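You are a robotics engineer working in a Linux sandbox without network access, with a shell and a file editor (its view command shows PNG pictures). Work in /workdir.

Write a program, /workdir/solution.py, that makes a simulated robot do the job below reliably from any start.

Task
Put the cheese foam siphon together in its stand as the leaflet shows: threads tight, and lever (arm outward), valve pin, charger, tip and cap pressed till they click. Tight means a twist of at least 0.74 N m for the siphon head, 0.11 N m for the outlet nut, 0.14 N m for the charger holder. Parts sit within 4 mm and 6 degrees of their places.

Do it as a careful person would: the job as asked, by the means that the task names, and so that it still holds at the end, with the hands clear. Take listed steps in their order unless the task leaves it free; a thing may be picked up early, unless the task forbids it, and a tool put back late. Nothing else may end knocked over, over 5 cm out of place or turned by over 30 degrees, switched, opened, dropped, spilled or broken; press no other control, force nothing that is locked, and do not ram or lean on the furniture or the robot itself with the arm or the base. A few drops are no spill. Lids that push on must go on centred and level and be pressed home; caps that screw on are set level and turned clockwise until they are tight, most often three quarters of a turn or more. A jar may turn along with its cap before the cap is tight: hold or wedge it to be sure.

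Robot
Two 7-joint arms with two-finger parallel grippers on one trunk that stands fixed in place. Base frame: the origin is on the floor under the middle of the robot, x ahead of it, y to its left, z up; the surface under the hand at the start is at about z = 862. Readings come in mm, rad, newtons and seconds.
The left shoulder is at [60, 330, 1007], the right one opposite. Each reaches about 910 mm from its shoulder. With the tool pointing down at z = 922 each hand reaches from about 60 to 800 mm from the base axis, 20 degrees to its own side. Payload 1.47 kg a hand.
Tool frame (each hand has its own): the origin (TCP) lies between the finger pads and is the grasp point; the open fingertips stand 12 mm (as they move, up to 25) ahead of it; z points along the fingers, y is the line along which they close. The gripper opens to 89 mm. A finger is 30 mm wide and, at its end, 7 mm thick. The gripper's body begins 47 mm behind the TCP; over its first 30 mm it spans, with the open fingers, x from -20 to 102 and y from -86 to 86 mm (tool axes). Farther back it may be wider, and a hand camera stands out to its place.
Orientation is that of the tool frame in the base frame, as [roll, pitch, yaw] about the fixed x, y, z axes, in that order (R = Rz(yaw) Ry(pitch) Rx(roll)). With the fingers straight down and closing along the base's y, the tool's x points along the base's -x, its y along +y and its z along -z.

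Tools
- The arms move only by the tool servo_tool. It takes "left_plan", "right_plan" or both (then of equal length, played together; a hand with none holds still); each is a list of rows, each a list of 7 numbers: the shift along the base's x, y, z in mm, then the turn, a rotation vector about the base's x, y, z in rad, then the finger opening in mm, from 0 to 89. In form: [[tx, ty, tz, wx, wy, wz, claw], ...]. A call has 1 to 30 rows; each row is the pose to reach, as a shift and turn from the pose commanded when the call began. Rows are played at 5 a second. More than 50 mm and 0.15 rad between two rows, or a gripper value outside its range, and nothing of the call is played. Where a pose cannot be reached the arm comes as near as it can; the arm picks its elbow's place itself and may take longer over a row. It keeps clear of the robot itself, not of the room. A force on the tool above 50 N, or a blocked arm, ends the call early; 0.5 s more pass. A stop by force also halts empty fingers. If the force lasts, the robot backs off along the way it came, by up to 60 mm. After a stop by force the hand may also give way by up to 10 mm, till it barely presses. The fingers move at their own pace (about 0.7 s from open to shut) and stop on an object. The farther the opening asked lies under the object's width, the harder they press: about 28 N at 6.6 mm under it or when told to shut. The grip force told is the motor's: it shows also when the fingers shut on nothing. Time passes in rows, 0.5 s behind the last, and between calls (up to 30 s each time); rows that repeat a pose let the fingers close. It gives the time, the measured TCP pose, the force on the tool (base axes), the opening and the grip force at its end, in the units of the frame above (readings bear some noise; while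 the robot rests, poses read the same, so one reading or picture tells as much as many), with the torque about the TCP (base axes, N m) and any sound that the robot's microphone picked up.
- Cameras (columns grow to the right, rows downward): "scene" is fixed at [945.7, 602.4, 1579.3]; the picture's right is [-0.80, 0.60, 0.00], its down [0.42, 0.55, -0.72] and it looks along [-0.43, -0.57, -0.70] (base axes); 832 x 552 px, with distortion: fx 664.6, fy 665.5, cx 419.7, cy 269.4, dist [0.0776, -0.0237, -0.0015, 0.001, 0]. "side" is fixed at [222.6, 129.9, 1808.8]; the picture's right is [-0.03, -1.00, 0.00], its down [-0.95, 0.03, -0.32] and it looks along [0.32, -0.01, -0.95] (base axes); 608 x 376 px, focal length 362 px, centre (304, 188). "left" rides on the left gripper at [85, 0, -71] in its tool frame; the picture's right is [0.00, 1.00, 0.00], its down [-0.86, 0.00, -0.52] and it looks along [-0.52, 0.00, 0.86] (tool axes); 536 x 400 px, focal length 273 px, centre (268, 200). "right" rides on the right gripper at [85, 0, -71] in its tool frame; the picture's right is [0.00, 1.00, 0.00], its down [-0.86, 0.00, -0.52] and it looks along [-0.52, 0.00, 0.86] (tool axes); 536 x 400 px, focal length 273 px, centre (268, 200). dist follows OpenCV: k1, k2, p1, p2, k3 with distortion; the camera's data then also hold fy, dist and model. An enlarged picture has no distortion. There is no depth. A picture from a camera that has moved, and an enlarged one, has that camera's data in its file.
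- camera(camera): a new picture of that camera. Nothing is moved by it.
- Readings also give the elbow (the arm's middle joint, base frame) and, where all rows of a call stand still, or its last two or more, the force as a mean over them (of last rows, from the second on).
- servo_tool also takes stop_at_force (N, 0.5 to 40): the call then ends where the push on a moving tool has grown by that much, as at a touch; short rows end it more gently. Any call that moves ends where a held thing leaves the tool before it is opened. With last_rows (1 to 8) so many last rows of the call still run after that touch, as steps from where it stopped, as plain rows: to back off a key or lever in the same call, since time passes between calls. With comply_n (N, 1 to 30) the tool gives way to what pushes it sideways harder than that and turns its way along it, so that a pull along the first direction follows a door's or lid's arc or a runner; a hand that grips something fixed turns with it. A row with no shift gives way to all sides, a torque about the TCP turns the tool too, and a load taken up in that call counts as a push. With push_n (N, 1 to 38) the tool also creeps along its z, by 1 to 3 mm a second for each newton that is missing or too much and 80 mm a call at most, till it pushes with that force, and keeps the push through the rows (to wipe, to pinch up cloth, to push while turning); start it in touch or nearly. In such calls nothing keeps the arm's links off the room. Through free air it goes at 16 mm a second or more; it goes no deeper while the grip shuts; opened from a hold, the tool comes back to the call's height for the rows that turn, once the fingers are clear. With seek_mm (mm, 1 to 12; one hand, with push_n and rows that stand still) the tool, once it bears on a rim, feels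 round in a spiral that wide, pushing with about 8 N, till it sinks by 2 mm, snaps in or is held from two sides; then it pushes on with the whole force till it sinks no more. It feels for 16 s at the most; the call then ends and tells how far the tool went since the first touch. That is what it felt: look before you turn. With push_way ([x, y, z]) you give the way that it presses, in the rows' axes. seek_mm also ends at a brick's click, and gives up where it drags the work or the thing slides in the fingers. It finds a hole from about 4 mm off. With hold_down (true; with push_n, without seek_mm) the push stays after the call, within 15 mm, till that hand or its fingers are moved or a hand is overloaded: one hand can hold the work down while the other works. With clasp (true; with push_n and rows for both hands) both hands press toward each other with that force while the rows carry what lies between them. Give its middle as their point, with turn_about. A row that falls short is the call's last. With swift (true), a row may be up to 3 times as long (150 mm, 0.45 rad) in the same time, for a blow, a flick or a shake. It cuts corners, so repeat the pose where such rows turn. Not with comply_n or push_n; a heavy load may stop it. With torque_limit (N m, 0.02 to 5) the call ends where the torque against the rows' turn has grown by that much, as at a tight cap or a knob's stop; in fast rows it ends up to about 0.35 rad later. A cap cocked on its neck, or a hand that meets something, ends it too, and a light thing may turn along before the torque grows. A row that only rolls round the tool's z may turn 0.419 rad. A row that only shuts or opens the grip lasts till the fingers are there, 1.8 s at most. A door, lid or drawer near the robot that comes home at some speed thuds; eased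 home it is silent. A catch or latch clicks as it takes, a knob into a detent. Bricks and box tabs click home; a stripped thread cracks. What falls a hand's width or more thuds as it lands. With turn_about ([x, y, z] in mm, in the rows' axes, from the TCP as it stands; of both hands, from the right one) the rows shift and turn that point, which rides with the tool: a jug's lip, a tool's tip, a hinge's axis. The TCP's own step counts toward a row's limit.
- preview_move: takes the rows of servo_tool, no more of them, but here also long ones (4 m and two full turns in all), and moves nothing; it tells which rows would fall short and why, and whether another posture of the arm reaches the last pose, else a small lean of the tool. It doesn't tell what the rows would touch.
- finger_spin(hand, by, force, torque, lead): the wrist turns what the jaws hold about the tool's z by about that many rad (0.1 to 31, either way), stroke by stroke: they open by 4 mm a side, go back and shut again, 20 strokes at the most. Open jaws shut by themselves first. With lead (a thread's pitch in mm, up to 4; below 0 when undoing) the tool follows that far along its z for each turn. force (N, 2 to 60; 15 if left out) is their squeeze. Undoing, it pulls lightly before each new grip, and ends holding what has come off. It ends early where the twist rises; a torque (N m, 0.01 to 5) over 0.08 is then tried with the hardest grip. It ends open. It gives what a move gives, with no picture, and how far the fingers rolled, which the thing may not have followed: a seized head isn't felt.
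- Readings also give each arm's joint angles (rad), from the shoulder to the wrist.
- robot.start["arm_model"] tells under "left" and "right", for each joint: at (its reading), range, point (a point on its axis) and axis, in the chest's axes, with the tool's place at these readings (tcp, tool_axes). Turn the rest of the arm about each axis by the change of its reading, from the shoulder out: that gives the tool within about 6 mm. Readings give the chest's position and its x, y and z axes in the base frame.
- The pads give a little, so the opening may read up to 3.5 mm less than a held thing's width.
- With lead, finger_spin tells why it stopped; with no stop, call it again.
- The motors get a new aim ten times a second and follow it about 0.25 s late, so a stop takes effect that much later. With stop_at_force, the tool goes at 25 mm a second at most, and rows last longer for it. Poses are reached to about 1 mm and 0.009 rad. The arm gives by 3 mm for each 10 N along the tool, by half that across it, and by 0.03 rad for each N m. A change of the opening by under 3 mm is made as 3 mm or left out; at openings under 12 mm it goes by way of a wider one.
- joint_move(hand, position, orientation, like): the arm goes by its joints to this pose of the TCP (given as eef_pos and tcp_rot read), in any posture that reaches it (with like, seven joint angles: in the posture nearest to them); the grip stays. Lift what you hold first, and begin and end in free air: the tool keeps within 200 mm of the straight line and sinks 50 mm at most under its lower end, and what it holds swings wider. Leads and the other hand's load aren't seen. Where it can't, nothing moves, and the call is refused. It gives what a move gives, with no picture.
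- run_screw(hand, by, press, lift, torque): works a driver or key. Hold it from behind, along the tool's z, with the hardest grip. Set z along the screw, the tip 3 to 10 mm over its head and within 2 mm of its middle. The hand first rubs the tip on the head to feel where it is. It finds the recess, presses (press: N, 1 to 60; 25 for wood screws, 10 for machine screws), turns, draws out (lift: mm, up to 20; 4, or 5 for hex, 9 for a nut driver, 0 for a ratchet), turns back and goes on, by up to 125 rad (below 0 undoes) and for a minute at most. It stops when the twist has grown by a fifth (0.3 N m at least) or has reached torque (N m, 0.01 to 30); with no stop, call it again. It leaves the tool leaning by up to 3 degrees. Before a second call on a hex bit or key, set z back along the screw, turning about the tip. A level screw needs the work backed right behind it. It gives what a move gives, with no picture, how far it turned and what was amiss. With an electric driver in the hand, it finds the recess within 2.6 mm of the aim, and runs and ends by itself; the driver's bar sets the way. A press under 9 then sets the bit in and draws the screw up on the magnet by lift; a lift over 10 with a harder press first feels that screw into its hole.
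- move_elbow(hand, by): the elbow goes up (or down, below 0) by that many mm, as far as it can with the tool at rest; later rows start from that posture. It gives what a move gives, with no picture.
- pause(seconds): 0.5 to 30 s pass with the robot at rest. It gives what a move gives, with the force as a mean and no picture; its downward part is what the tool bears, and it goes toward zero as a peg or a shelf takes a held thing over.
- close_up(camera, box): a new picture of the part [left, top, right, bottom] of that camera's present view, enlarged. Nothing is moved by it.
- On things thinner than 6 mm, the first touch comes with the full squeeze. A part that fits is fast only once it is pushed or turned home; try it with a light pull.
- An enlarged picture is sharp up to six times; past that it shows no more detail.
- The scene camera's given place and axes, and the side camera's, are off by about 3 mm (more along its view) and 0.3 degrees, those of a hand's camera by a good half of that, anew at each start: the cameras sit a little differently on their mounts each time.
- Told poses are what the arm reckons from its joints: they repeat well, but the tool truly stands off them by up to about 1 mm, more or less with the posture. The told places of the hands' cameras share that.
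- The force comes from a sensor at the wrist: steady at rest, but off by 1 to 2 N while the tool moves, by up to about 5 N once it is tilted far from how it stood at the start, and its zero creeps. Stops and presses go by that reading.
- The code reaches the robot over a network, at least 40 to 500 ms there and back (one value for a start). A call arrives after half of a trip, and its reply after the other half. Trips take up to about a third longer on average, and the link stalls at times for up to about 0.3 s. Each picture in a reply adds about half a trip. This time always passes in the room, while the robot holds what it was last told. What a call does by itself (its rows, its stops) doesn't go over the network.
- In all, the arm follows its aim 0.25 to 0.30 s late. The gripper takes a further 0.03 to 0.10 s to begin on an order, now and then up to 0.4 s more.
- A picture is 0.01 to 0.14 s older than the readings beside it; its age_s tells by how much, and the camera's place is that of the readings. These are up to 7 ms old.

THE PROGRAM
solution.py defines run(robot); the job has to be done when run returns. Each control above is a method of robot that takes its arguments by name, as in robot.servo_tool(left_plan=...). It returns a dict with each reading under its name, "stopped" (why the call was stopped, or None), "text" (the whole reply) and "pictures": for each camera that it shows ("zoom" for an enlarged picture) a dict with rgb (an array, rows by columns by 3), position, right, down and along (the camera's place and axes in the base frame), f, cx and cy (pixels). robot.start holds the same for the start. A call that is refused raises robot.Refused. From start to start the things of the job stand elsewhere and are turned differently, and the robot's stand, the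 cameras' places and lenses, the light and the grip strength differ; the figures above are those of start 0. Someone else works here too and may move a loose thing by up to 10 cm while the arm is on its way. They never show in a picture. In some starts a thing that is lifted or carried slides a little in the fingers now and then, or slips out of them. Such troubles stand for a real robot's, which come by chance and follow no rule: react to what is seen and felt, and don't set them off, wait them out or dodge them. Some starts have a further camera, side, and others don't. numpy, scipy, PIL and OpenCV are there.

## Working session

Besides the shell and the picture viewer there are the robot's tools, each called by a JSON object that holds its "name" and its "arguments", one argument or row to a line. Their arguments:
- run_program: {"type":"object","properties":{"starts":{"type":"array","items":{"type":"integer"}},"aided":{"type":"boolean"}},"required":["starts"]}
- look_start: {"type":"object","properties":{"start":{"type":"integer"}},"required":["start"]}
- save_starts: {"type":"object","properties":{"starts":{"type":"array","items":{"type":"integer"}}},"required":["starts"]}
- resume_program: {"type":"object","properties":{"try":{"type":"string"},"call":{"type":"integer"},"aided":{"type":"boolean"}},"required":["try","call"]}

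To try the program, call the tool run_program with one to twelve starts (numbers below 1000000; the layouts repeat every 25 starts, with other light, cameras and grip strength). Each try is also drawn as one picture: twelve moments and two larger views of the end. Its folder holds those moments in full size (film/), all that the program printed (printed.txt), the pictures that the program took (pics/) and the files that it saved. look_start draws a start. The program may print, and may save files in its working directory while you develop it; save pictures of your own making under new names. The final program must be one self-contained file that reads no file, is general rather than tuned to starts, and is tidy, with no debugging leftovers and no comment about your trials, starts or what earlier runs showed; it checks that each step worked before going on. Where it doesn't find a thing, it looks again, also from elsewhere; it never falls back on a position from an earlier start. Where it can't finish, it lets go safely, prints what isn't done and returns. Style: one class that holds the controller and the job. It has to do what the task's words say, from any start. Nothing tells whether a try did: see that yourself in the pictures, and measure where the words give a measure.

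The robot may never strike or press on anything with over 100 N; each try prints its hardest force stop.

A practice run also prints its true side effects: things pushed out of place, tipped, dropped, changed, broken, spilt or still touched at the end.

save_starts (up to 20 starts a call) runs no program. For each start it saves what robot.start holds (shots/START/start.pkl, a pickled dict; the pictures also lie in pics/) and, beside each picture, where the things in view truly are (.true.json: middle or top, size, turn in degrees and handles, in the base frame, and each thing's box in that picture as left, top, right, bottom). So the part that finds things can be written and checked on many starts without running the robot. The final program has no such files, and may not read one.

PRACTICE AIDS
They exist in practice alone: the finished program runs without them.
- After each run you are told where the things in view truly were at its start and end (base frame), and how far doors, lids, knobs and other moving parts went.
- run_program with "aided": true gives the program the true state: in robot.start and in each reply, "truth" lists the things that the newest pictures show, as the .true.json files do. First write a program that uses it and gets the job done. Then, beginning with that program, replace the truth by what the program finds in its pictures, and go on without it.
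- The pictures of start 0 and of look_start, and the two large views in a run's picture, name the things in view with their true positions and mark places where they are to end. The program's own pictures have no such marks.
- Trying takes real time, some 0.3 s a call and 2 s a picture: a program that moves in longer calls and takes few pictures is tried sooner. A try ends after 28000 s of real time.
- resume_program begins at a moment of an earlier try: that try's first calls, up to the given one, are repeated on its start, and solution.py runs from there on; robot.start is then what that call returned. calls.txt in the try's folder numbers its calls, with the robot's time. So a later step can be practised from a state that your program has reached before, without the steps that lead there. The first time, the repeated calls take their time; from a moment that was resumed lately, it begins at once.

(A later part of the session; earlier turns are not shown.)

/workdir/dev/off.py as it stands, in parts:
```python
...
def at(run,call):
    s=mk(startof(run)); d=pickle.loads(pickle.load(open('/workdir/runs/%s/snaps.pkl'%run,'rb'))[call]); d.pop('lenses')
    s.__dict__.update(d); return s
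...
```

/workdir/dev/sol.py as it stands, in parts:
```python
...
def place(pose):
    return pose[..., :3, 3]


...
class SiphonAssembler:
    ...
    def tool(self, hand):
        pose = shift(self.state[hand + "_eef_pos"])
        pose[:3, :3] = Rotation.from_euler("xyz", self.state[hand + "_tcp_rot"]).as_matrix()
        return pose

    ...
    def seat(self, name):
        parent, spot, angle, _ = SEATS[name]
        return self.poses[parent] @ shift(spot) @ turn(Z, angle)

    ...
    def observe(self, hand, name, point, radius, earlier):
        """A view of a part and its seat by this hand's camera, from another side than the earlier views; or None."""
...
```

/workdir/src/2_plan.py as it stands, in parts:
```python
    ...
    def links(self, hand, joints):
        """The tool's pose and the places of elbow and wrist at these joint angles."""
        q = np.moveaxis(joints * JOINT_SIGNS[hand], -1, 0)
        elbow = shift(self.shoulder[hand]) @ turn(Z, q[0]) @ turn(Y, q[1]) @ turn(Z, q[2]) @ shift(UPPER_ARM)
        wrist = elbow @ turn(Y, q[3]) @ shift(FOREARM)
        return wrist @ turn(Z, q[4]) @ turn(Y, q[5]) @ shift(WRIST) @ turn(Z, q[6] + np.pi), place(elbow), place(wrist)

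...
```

View /workdir/tmp/m.jpg

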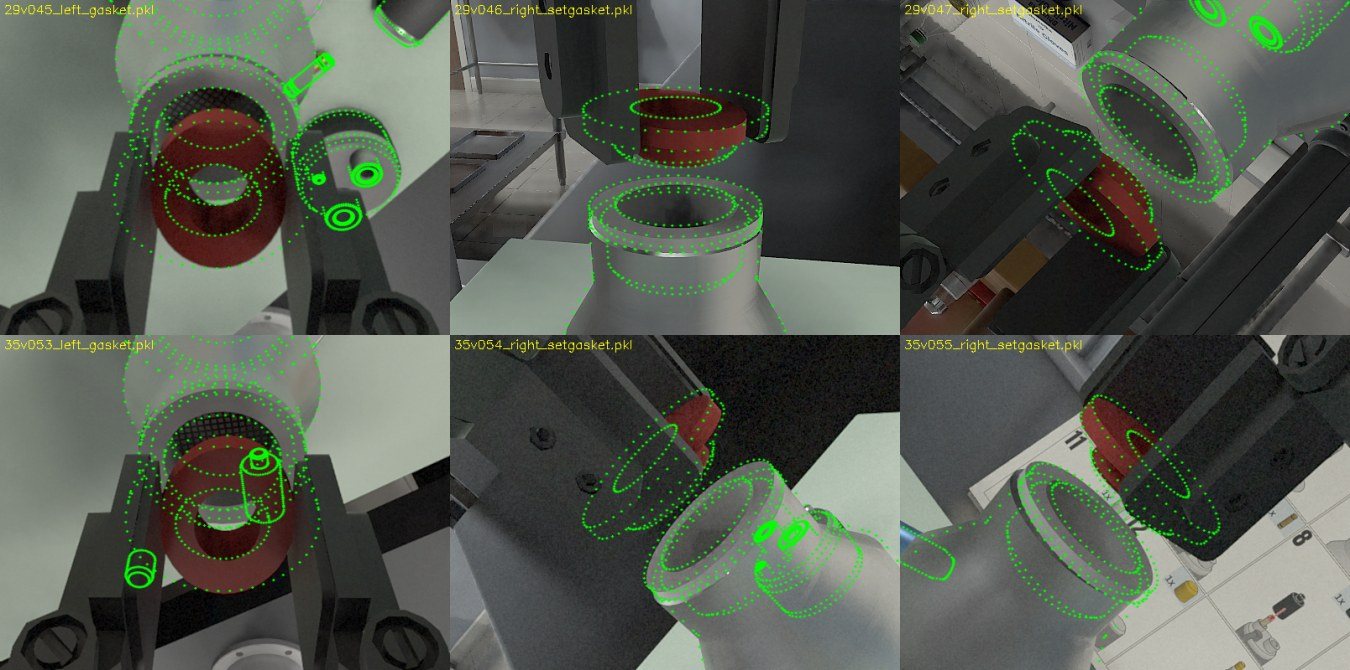

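```bash
cd /workdir; cat > dev/brief <<'E'
#!/bin/bash
# brief RUN [from] [to]: only the notable lines
sed -n "/${2:-.}/,/${3:-^real}/p" /workdir/runs/$1/printed.txt | tr -s ' ' | python3 -c "
import sys,re
for l in sys.stdin:
    l=l.rstrip(); l=re.sub(r' q \[.*?\]','',l); l=re.sub(r'np\.\w+\(([\d.]{1,4}|inf)\d*\)',r'\1',l)
    keep=re.search('^=====|^~~~|FAILED|MOVED|REFUSED|Traceback|Error|  File|^Not|^The|heard|^real',l)
    m=re.search(r'seen .*worth ([\d.]+).*err \[(.*?)\]',l)
    if m: keep=' NOT' not in l and max(abs(float(x)) for x in m[2].split())>4
    m=re.search(r'measure .*score ([\d.]+) part moved \[(.*?)\]',l)
    if m: keep=float(m[1])<.33 or max(abs(float(x)) for x in m[2].split())>2.5
    m=re.search(r'plan_pick \w+ \(([\d.]+|inf)',l)
    if m: keep=float(m[1])>4
    m=re.search(r' F (\S+) M',l)
    if m and max(abs(float(x)) for x in m[1].split(','))>14 and 'push' not in l: keep=True
    if keep: print(l[:${W:-170}],end=' ' if l.startswith('=====') else '\n')
"
E
chmod +x dev/brief; for r in 26 34 29 35; do echo; echo "#### $r"; dev/brief 017_start$r . '===== gasket'; done
```

```text
#### 26
 seen leaflet v5 worth 0.67 score 0.67 shown 1.00 [ 686.6 -292.1 985.2] err [-16.6 15.9 8.4] tilt 30/0
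 seen cap v20 worth 0.71 score 0.71 shown 1.00 [380.4 48.4 867.1] err [-4.6 -1.6 -3.9] tilt 0/0
 seen pin v21 worth 0.54 score 0.54 shown 1.00 [308.6 -55.6 861.1] err [-1.4 3.4 -4.9] tilt 90/90
 seen tip v23 worth 0.61 score 0.61 shown 1.00 [ 329.9 -117.6 875.3] err [0.9 1.4 4.3] tilt 86/90
 seen lever v24 worth 0.74 score 0.74 shown 1.00 [ 251.2 -171.6 863. ] err [-3. 2.5 -5. ] tilt 93/93
~~~~~ stand call 60 real 140
===== bottle call 78 real 178 ===== sieve call 114 real 254  MOVED sieve [490.0, -46.0, 1016.0] [491.0, -46.0, 1010.0] tilt 0 call 141
===== gasket call 149 real 336  measure gasket [54, 55, 56] score 0.15 part moved [0. 0. 0.] [0. 0. 0.] siphon moved [ 1.39 -0.26 0.09] [-0.] offset [ 1.85 0.96 -18.65] [ 0. 0. -0.] err [ 0.7 0.2 -0. ]
 > line_up gasket False FAILED
 measure gasket [57, 58, 59] score 0.19 part moved [0. 0. 0.] [0. 0. 0.] siphon moved [-0.02 -0.01 0.11] [0.] offset [ -0.27 -0.1 -18.95] [-0. -0. 0.] err [0.8 0.3 0.4] t
 > line_up gasket False FAILED
 MOVED gasket [455.0, 126.0, 867.0] [456.0, 125.0, 912.0] tilt 0 call 190
 MOVED gasket [456.0, 125.0, 912.0] [595.0, 92.0, 1119.0] tilt 29 call 192
 seen stand v70 worth 0.46 score 0.46 shown 1.00 [ 487.3 -312.4 923.2] err [ -1.7 -266.4 42.2] tilt 64/0
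 > find_siphon None FAILED
 > set_in gasket False FAILED
 MOVED gasket [595.0, 92.0, 1117.0] [365.0, 498.0, 1134.0] tilt 1 call 212
 > pick gasket False FAILED
#220 t365 overlook<hunt l jm [ 628. 133. 1139.] heard: thud
 > pick gasket False FAILED
 seen gasket v85 worth 0.62 score 0.62 shown 1.00 [ 747. -100.1 850.8] err [-0. 0.9 -4.2] tilt 0/180
 MOVED sieve [491.0, -46.0, 1010.0] [490.0, -56.0, 1012.0] tilt 4 call 259
 MOVED sieve [490.0, -56.0, 1012.0] [488.0, -47.0, 1010.0] tilt 0 call 261
 measure gasket [86, 87, 88] score 0.02 part moved [0. 0. 0.] [0. 0. 0.] siphon moved [ 0. 0. -0.] [0.] offset [ -0.19 -0.38 -18.39] [-0. 0. 0.] err [0.2 0.9 0.2] tilt 0/
 > line_up gasket False FAILED
 measure gasket [89, 90, 91] score 0.03 part moved [0. 0. 0.] [0. 0. 0.] siphon moved [0. 0. 0.] [0.] offset [ 0.41 0.18 -18. ] [-0. 0. 0.] err [-0.4 1.4 -0.2] tilt 0/179
 > line_up gasket False FAILED
 MOVED gasket [371.0, -173.0, 867.0] [370.0, -141.0, 899.0] tilt 180 call 278
 MOVED gasket [371.0, -141.0, 899.0] [396.0, -110.0, 1114.0] tilt 162 call 285
 seen stand v102 worth 0.46 score 0.46 shown 0.84 [462.9 186.1 914. ] err [-26.1 232.1 33. ] tilt 117/0
 > find_siphon None FAILED
 > set_in gasket False FAILED
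 MOVED gasket [396.0, -110.0, 1114.0] [359.0, -494.0, 1132.0] tilt 135 call 300
 MOVED stand [489.0, -46.0, 881.0] [377.0, -147.0, 909.0] tilt 34 call 302
 MOVED bottle [488.0, -47.0, 942.0] [348.0, -178.0, 959.0] tilt 42 call 302
 MOVED sieve [488.0, -47.0, 1010.0] [316.0, -212.0, 1008.0] tilt 42 call 302
 MOVED tip [329.0, -119.0, 871.0] [311.0, -121.0, 871.0] tilt 107 call 302
 > pick gasket False FAILED
 MOVED stand [377.0, -147.0, 909.0] [393.0, -133.0, 881.0] tilt 0 call 308
 MOVED bottle [348.0, -178.0, 959.0] [393.0, -133.0, 943.0] tilt 0 call 308
 MOVED sieve [316.0, -212.0, 1008.0] [393.0, -132.0, 1010.0] tilt 0 call 308
 > hunt False FAILED
 > fetch gasket None FAILED
 > install gasket False FAILED
Not fitted: gasket, head, lever, pin, nut, charger, holder, tip, cap
real 827 s, in calls 729 s, pictures 141

#### 34
 seen leaflet v5 worth 0.70 score 0.70 shown 1.00 [ 846.5 -266.1 983.1] err [-9.7 19.9 6.2] tilt 30/0
 seen cap v20 worth 0.68 score 0.68 shown 1.00 [ 366.4 -198.1 864.2] err [-2.6 -0.1 -6.8] tilt 0/0
~~~~~ nut call 55 real 126
~~~~~ stand call 72 real 181
===== bottle call 96 real 221 ===== sieve call 129 real 276  MOVED charger [508.0, -159.0, 871.0] [509.0, -174.0, 871.0] tilt 90 call 148
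===== gasket call 165 real 343  seen gasket v56 worth 0.90 score 0.90 shown 1.00 [798.2 12.2 867. ] err [ 1.2 4.2 -0. ] tilt 0/0
 seen gasket v57 worth 0.87 score 0.87 shown 1.00 [798.2 12.8 867.2] err [1.2 4.8 0.2] tilt 0/0
 measure gasket [58, 59, 60] score 0.15 part moved [ 0.54 -0.71 0.86] [0. 0.04 0. ] siphon moved [ 0.71 0.49 -0.14] [0.] offset [ 0.41 -0.06 -19.16] [-0.01 -0.04 0. ] err
 > line_up gasket False FAILED
 measure gasket [61, 62, 63] score 0.13 part moved [-0.64 1.7 -0.86] [-0.01 0.05 0. ] siphon moved [ 0.18 0.02 -0.26] [0.] offset [ 1.59 -1.38 -17.2 ] [ 0.01 -0.05 0. ] e
 > line_up gasket False FAILED
 MOVED gasket [540.0, 65.0, 867.0] [537.0, 90.0, 902.0] tilt 0 call 205
 MOVED gasket [537.0, 90.0, 902.0] [543.0, 97.0, 867.0] tilt 0 call 207
 seen stand v66 worth 0.44 score 0.46 shown 0.67 [477.8 -53.4 881.7] err [0.8 4.6 0.7] tilt 0/0
 > find_siphon None FAILED
 > set_in gasket False FAILED
 > pick gasket False FAILED
 measure gasket [76, 77, 78] score 0.18 part moved [0. 0. 0.] [0. 0. 0.] siphon moved [ 0.84 -2.22 -0.32] [-0.] offset [ 0.97 -2.74 -18.52] [ 0. -0. 0.] err [ 1.1 2. -0.8
 > line_up gasket False FAILED
 measure gasket [79, 80, 81] score 0.18 part moved [0. 0. 0.] [0. 0. 0.] siphon moved [-0. -0.37 0.14] [0.] offset [ 0.29 -0.7 -18.89] [ 0. -0. 0.] err [ 0.8 1.6 -0.3] ti
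 > line_up gasket False FAILED
 MOVED gasket [542.0, 69.0, 867.0] [542.0, 69.0, 912.0] tilt 1 call 264
 MOVED gasket [542.0, 69.0, 912.0] [706.0, 68.0, 1083.0] tilt 29 call 266
 MOVED gasket [706.0, 68.0, 1083.0] [706.0, 68.0, 1019.0] tilt 30 call 267
 MOVED gasket [706.0, 68.0, 1019.0] [715.0, 58.0, 884.0] tilt 50 call 268
 MOVED gasket [715.0, 58.0, 884.0] [776.0, -10.0, 894.0] tilt 108 call 269
 MOVED gasket [776.0, -10.0, 894.0] [808.0, -49.0, 930.0] tilt 70 call 270
 MOVED gasket [808.0, -49.0, 930.0] [884.0, -133.0, 863.0] tilt 40 call 271
 seen stand v84 worth 0.40 score 0.44 shown 0.66 [478.2 -53.3 881.7] err [1.2 4.7 0.7] tilt 0/0
 > find_siphon None FAILED
 > set_in gasket False FAILED
 > pick gasket False FAILED
 seen gasket v93 worth 0.73 score 0.73 shown 1.00 [ 882.8 -128.1 864.4] err [-1.2 4.9 1.4] tilt 31/40
 > plan_pick gasket (inf, None, None, None)
~~~~~ gasket call 299 real 570
 > plan_pick gasket (inf, None, None, None)
 > relay gasket False FAILED
~~~~~ tip call 299 real 570
 > plan_pick gasket (inf, None, None, None)
~~~~~ gasket call 317 real 610
 > plan_pick gasket (inf, None, None, None)
 > relay gasket False FAILED
~~~~~ head call 317 real 610
 seen head v96 worth 0.52 score 0.52 shown 1.00 [721.6 168.1 884. ] err [0.6 4.1 0.1] tilt 0/0
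 seen head v97 worth 0.52 score 0.52 shown 1.00 [721.4 168.2 884.1] err [0.4 4.2 0.1] tilt 0/0
 > plan_pick gasket (inf, None, None, None)
~~~~~ gasket call 335 real 643
 > plan_pick gasket (inf, None, None, None)
 > relay gasket False FAILED
~~~~~ holder call 335 real 643
 > plan_pick gasket (inf, None, None, None)
~~~~~ gasket call 352 real 692
 > plan_pick gasket (inf, None, None, None)
 > relay gasket False FAILED
~~~~~ holder call 352 real 693
 > plan_pick gasket (inf, None, None, None)
 > fetch gasket None FAILED
 > install gasket False FAILED
Not fitted: gasket, head, lever, pin, nut, charger, holder, tip, cap
real 736 s, in calls 615 s, pictures 101

#### 29
 seen leaflet v5 worth 0.78 score 0.78 shown 0.92 [683. -66.1 986.3] err [-22.7 -1.2 9.5] tilt 31/0
 seen head v11 worth 0.62 score 0.62 shown 1.00 [256.8 5.2 888.7] err [-0.2 -1.8 4.7] tilt 0/0
 seen cap v16 worth 0.67 score 0.67 shown 1.00 [ 371.6 -195.1 865. ] err [-1.4 -7.1 -6. ] tilt 0/0
 seen pin v17 worth 0.71 score 0.71 shown 1.00 [310.2 -25.8 873. ] err [ 0.2 -2.8 7. ] tilt 89/90
 seen lever v20 worth 0.69 score 0.70 shown 1.00 [519.7 49.5 863. ] err [ 0.9 -2.1 -5. ] tilt 93/93
===== bottle call 48 real 147 ===== sieve call 80 real 244 ===== gasket call 117 real 327  measure gasket [45, 46, 47] score 0.17 part moved [0. 0. 0.] [0. 0. 0.] siphon moved [ 0.71 -0.53 -0.07] [-0.] offset [ 0.65 -0.38 -18.99] [ 0. -0. 0.] err [ 0.1 -0.5 -0
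 > line_up gasket False FAILED
 measure gasket [48, 49, 50] score 0.24 part moved [0. 0. 0.] [0. 0. 0.] siphon moved [-0.25 -0.27 0.05] [0.] offset [ -0. -0.44 -18.43] [ 0. -0. 0.] err [-0.5 0.3 -0.2] 
 > line_up gasket False FAILED
 MOVED gasket [366.0, 190.0, 867.0] [366.0, 191.0, 912.0] tilt 0 call 159
 MOVED gasket [365.0, 191.0, 912.0] [373.0, 126.0, 1119.0] tilt 27 call 161
 MOVED gasket [374.0, 126.0, 1114.0] [529.0, 212.0, 884.0] tilt 43 call 169
 MOVED gasket [529.0, 212.0, 884.0] [729.0, 149.0, 870.0] tilt 69 call 170
 MOVED gasket [729.0, 149.0, 870.0] [707.0, 123.0, 858.0] tilt 0 call 171
 seen stand v60 worth 0.62 score 0.73 shown 0.51 [ 113.4 -408.1 901.8] err [-276.6 -358.1 20.8] tilt 116/0
 > find_siphon None FAILED
 > set_in gasket False FAILED
 > pick gasket False FAILED
 > hunt False FAILED
 > fetch gasket None FAILED
 > install gasket False FAILED
Not fitted: gasket, head, lever, pin, nut, charger, holder, tip, cap
real 575 s, in calls 481 s, pictures 71

#### 35
 seen leaflet v5 worth 0.73 score 0.73 shown 0.97 [840.3 70.1 983.9] err [-24.4 5. 7.1] tilt 30/0
 seen charger v23 worth 0.77 score 0.77 shown 1.00 [650. 217.5 865.9] err [-1.2 -3.1 -5. ] tilt 88/90
 seen cap v24 worth 0.78 score 0.78 shown 1.00 [376. 247.1 863. ] err [-6. -2.9 -8. ] tilt 0/0
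 seen pin v25 worth 0.58 score 0.58 shown 1.00 [495.2 -17.2 859.7] err [-0.8 -0.2 -6.3] tilt 88/90
 seen nut v26 worth 0.55 score 0.62 shown 1.00 [402.1 136.4 877.2] err [ 1.1 -4.6 4.2] tilt 89/90
 > plan_pick lever (4.11, 'right', 450, 16)
===== bottle call 58 real 119 ===== sieve call 92 real 196 ===== gasket call 127 real 271  measure gasket [53, 54, 55] score 0.23 part moved [0. 0. 0.] [0. 0. 0.] siphon moved [-0.11 0.25 -0.58] [-0.] offset [ -0.52 0.22 -18.89] [-0. 0. 0.] err [-0.4 0.4 -0.5]
 > line_up gasket False FAILED
 measure gasket [56, 57, 58] score 0.19 part moved [-0.36 0.34 0.92] [-0.01 -0.03 0. ] siphon moved [-0.01 0.34 -0.54] [-0.] offset [ -0.07 -0.08 -18.75] [ 0.01 0.03 -0. 
 > line_up gasket False FAILED
#163 REFUSED joint_move left [387.13 -40.38 938.43] it found no way there; nothing moved
#163 t242 put_down<set_in l 26.4,-136,-104.2 r0.29 c28 -> 396.2,-36.8,954.6 F 0.5,17.8,22.2 M -1.45,-1.52,0.75 w29.6 g4 (7s)
#164 REFUSED joint_move left [ 314.86 52.43 1182. ] it found no way there; nothing moved
#165 REFUSED joint_move left [387.13 -40.38 938.43] it found no way there; nothing moved
#165 t255 put_down<set_in l 81.6,-89.1,-228.4 r0.01 c28 -> 393.1,-41.5,950.9 F 0.8,5.9,18.1 M -0.49,-1.07,0.39 w29.3 g4 (10s)
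#166 REFUSED joint_move left [ 313.11 48.05 1182. ] it found no way there; nothing moved
#167 REFUSED joint_move left [ 353.23 -1.54 1182. ] it found no way there; nothing moved
#169 REFUSED joint_move left [387.13 -40.38 938.43] it found no way there; nothing moved
#169 REFUSED joint_move left [387.13 -40.38 938.43] it found no way there; nothing moved
 > put_down gasket False FAILED
 seen stand v69 worth 0.50 score 0.50 shown 0.65 [244.4 370.3 912.5] err [-272.6 278.3 31.5] tilt 67/0
 > find_siphon None FAILED
 MOVED sieve [518.0, 92.0, 1010.0] [524.0, 85.0, 1024.0] tilt 39 call 195
 MOVED sieve [524.0, 85.0, 1024.0] [517.0, 94.0, 1010.0] tilt 0 call 196
 measure gasket [70, 71, 72] score 0.02 part moved [0. 0. 0.] [0. 0. 0.] siphon moved [0. 0. 0.] [0.] offset [ -0.7 -0.94 -17.96] [ 0. -0. 0.] err [-0.3 0.1 0.9] tilt 0/2
 > line_up gasket False FAILED
#200 REFUSED joint_move left [387.13 -40.38 938.43] it found no way there; nothing moved
#201 REFUSED joint_move left [387.13 -40.38 938.43] it found no way there; nothing moved
#201 REFUSED joint_move left [387.13 -40.38 938.43] it found no way there; nothing moved
#202 REFUSED joint_move left [387.13 -40.39 938.43] it found no way there; nothing moved
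#202 REFUSED joint_move left [387.13 -40.38 938.43] it found no way there; nothing moved
#202 REFUSED joint_move left [387.13 -40.38 938.43] it found no way there; nothing moved
 > put_down gasket False FAILED
 seen stand v84 worth 0.50 score 0.50 shown 0.94 [712.9 218. 925.5] err [193.9 125. 44.5] tilt 63/0
 > find_siphon None FAILED
 > line_up gasket False FAILED
#225 REFUSED joint_move left [387.13 -40.38 938.43] it found no way there; nothing moved
#226 t356 put_down<set_in l jm [364. -21. 882.] heard: thud stops so far: 2, the hardest at 65 N stopped (left hand): the force on the tool passed its limit at 65 N (the 
#227 REFUSED joint_move left [387.13 -40.38 938.43] it found no way there; nothing moved
#227 REFUSED joint_move left [387.13 -40.38 938.43] it found no way there; nothing moved
#228 REFUSED joint_move left [387.13 -40.38 938.43] it found no way there; nothing moved
 > put_down gasket False FAILED
 seen stand v92 worth 0.57 score 0.57 shown 0.67 [238.3 371.8 911.9] err [-280.7 278.8 30.9] tilt 67/0
 > find_siphon None FAILED
 > set_in gasket False FAILED
 > hunt False FAILED
 > fetch gasket None FAILED
 > install gasket False FAILED
Not fitted: gasket, head, lever, pin, nut, charger, holder, tip, cap
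real 683 s, in calls 566 s, pictures 100
```

```bash
cd /workdir; grep -h '> calibrate' runs/017_start*/printed.txt; sed -n '/> hunt/,/~~~~~/p' runs/017_start34/printed.txt | head -32 | tr -s ' '| grep -v park | cut -c1-150; grep -B7 -A1 'MOVED charger' runs/017_start34/printed.txt | tr -s ' '| cut -c1-150; grep 'seen' runs/017_start34/printed.txt | sed -n '23,36p' | tr -s ' ' | cut -c1-120;  ls runs/017_start34/v0[345]* | sed 's/.*\///; s/.pkl//' | tr '\n' ' '
```

```text
  > calibrate left True  [ 0.14 -1.7   0.25]
  > calibrate right True  [ 1.15  0.64 -1.68]
  > calibrate left True  [-0.97  0.12 -0.37]
  > calibrate right True  [-1.06 -0.24  2.67]
  > calibrate left True  [ 1.87 -0.03 -1.84]
  > calibrate right True  [ 0.77 -1.02  1.71]
  > calibrate left True  [-0.98 -1.58 -2.26]
  > calibrate right True  [ 0.57 -0.93 -0.72]
 > hunt True 
#36 t41 calibrate<prepare l jm [ 576. -78. 1003.] q [ 0.7 0.5 0. 1.3 -0.2 1.1 0.8] 
 seen stand v25 worth 0.65 score 0.65 shown 1.00 [602.6 -77. 877.5] err [-0.4 3. -3.5] tilt 0/0
#38 t46 calibrate<prepare l jm [ 569. -78. 1002.] q [ 0.7 0.5 0.1 1.4 -0.2 1.1 -2.3] 
 seen stand v26 worth 0.53 score 0.53 shown 1.00 [606.6 -76.5 879. ] err [ 3.6 3.5 -2. ] tilt 0/0
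#40 t48 calibrate<prepare l jm [ 580. -20. 1001.] q [ 0.4 0.6 0.1 1.2 0.4 1.4 -1.9] 
#41 t50 calibrate<prepare l jm [638. 26. 945.] q [ 0.1 0.7 0. 1.3 1. 1.4 -1.7] 
 seen stand v27 worth 0.61 score 0.61 shown 1.00 [604.6 -76.1 879. ] err [ 1.6 3.9 -2. ] tilt 0/0
#43 t51 calibrate<prepare l jm [ 638. 26. 1015.] q [ 0.1 0.7 0.1 1.2 1. 1.5 -1.6] 
#44 t56 calibrate<prepare l jm [ 604. -41. 1002.] q [ 0.6 0.6 -0. 1.2 0.3 1.3 2. ] 
 seen stand v28 worth 0.55 score 0.55 shown 1.00 [605. -78.7 879.3] err [ 2. 1.3 -1.7] tilt 0/0
 > calibrate left True [ 1.87 -0.03 -1.84]
#47 t62 calibrate<prepare r jm [ 581. -118. 997.] q [0.2 0.1 0.1 2. 0.4 0.8 0.2] 
 seen stand v29 worth 0.59 score 0.59 shown 1.00 [602.6 -80.3 882.6] err [-0.4 -0.3 1.6] tilt 0/0
#49 t66 calibrate<prepare r jm [ 572. -64. 1002.] q [ 0.5 0.2 0.1 1.7 -0.3 1.1 -2. ] 
 seen stand v30 worth 0.52 score 0.52 shown 1.00 [604.5 -77.9 882.9] err [1.5 2.1 1.9] tilt 0/0
#51 t72 calibrate<prepare r jm [587. -30. 995.] q [ 0.7 0.6 -0. 1.2 -0.4 1.5 2.3] 
 seen stand v31 worth 0.71 score 0.71 shown 1.00 [602.8 -77.1 881.8] err [-0.2 2.9 0.8] tilt 0/0
#53 t75 calibrate<prepare r jm [ 570. -172. 985.] q [ 0.4 -0.1 -0. 2.3 -0.7 0.4 1.2] 
#54 t77 calibrate<prepare r jm [ 523. -150. 945.] q [-0. 0.1 -0. 2.6 -1.1 -0.8 0.1] 
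 seen stand v32 worth 0.53 score 0.53 shown 1.00 [603.8 -80.6 881.3] err [ 0.8 -0.6 0.3] tilt 0/0
 > calibrate right True [ 0.77 -1.02 1.71]
 > plan_pick sieve (np.float64(2.768006491972199), 'left', np.int64(3028), 16) 
 > plan_pick pin (np.float64(2.5482199441095394), 'right', np.int64(522), 16) 
~~~~~ nut call 55 real 126
 > hunt True 
 > find_siphon None FAILED 
 > set_in gasket False FAILED 
 > plan_pick gasket (np.float64(0.2541841238884869), 'left', np.int64(2667), 16) 
 > pick sieve True 
 > fetch sieve left 
#142 t211 line_up<set_in l jm [ 547. 17. 1109.] q [ 0.6 0.4 0. 1.1 -0. 1.6 0.8] 
#143 t212 line_up<set_in l jm [ 486. -57. 1090.] q [ 0.7 0.4 0. 1.2 -0. 1.6 0.7] 
#144 t213 steer<line_up l -0.6,-0.8,-28.2 r0.00 c0 -> 485,-57.1,1061.9 F -0.1,-0.6,0.4 M 0.09,-0.02,0.01 w42.8 g29 (2s)
#146 t216 observe<gather r jm [ 604. -470. 1043.] q [-0.7 -0.1 0.3 2.4 -0.9 0. -0.2] 
#147 t217 observe<gather r jm [ 599. -289. 961.] q [-0.8 0.2 0.5 2.4 -1.2 -0.6 -0.3] 
 MOVED charger [508.0, -159.0, 871.0] [509.0, -174.0, 871.0] tilt 90 call 148
#148 t220 observe<gather r jm [ 468. -162. 1006.] q [-1.7 1.4 1.7 2.7 0.1 0.2 -2.3] DEV 1.92
 seen nut v33 worth 0.48 score 0.56 shown 1.00 [477.9 -49.8 874.8] err [0.9 1.2 1.8] tilt 89/90
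 seen nut v34 worth 0.50 score 0.53 shown 1.00 [478. -49.7 874.5] err [1. 1.3 1.5] tilt 90/90
 seen stand v35 worth 0.46 score 0.46 shown 1.00 [603.6 -78.4 881.3] err [0.6 1.6 0.3] tilt 0/0
 seen stand v38 worth 0.45 score 0.45 shown 1.00 [603.7 -78.3 881.2] err [0.7 1.7 0.2] tilt 0/0
 seen bottle v42 worth 0.70 score 0.70 shown 1.00 [ 671.2 -175.3 935.6] err [0.2 0.7 1.5] tilt 0/0
 seen bottle v43 worth 0.63 score 0.66 shown 1.00 [ 671.3 -175. 935.3] err [0.3 1. 1.2] tilt 0/0
 seen sieve v49 worth 0.75 score 0.75 shown 1.00 [538.6 14.9 871. ] err [0.6 2.9 0. ] tilt 0/0
 seen sieve v50 worth 0.71 score 0.71 shown 1.00 [538.5 15.1 870.9] err [ 0.5 3.1 -0.1] tilt 0/0
 seen gasket v56 worth 0.90 score 0.90 shown 1.00 [798.2 12.2 867. ] err [ 1.2 4.2 -0. ] tilt 0/0
 seen gasket v57 worth 0.87 score 0.87 shown 1.00 [798.2 12.8 867.2] err [1.2 4.8 0.2] tilt 0/0
 seen stand v66 worth 0.44 score 0.46 shown 0.67 [477.8 -53.4 881.7] err [0.8 4.6 0.7] tilt 0/0
 seen gasket v73 worth 0.87 score 0.87 shown 1.00 [543. 99.7 867.3] err [-0. 2.7 0.3] tilt 0/0
 seen gasket v74 worth 0.83 score 0.83 shown 1.00 [542.9 100. 867.1] err [-0.1 3. 0.1] tilt 0/0
 seen gasket v75 worth 0.86 score 0.86 shown 1.00 [542.7 99.6 867.2] err [-0.3 2.6 0.2] tilt 0/0
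v030_right_stand v031_right_stand v032_right_stand v033_right_nut v034_right_nut v035_right_stand v036_right_stand v037_right_scan v038_right_stand v039_right_stand v040_right_stand v041_right_stand v042_right_bottle v043_right_bottle v044_right_bottle v045_left_setbottle v046_left_setbottle v047_right_setbottle v048_right_setbottle v049_left_sieve v050_left_sieve v051_left_sieve v052_right_setsieve v053_right_setsieve v054_right_setsieve v055_right_setsieve v056_left_gasket v057_left_gasket v058_left_gasket v059_right_setgasket 
```

```bash
cd /workdir; grep -c ' jm ' runs/01[2-7]*/printed.txt | awk -F: '{s+=$2} END {print s}'; grep  'DEV' runs/00[6-9]*/printed.txt runs/01*/printed.txt | awk '{for(i=1;i<=NF;i++) if($i=="DEV" && $(i+1)>0.42) print}' | tr -s ' ' | sed 's/runs.//; s/.printed.txt//' | cut -c1-130; cat > tmp/a.py <<'E'
import sys; sys.path.insert(0,'/workdir/dev')
from off import *
s=at('017_start34',145)
def sw(h,q): print(q.round(2),place(s.links(h,q)[0]).round(),[x.round() for x in s.links(h,q)[1:]]); return True
s.swing=sw; s.shoot=lambda *a:None
p=place(s.seat('sieve'))+24*Z
s.observe('right','sieve',p,40,[{'pose':s.tool('left')@s.mount['left']}]); print(s.limits['right'].T)
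E
python3 tmp/a.py
```

```text
611
012_start3:#103 t147 observe<gather l jm [ 467. 88. 1006.] q [-1.4 1.4 1.5 2.7 -0.8 -0.1 -1.6] DEV 0.99 stops so far: 1, the harde
017_start34:#148 t220 observe<gather r jm [ 468. -162. 1006.] q [-1.7 1.4 1.7 2.7 0.1 0.2 -2.3] DEV 1.92
017_start35:#113 t168 observe<gather r jm [ 472. -7. 1006.] q [-0.7 0.8 1.4 2.7 -0.2 -1. -1.5] DEV 0.46
[-0.94  0.52  0.75  2.38 -1.66 -1.1  -0.38] [ 468. -162. 1006.] [array([ 194., -455., 1241.]), array([ 407., -410.,  966.])]
[[-3.05 -2.02 -3.05 -0.05 -3.05 -1.66 -3.05]
 [ 3.05  2.06  3.05  3.16  3.05  3.11  3.05]]
```

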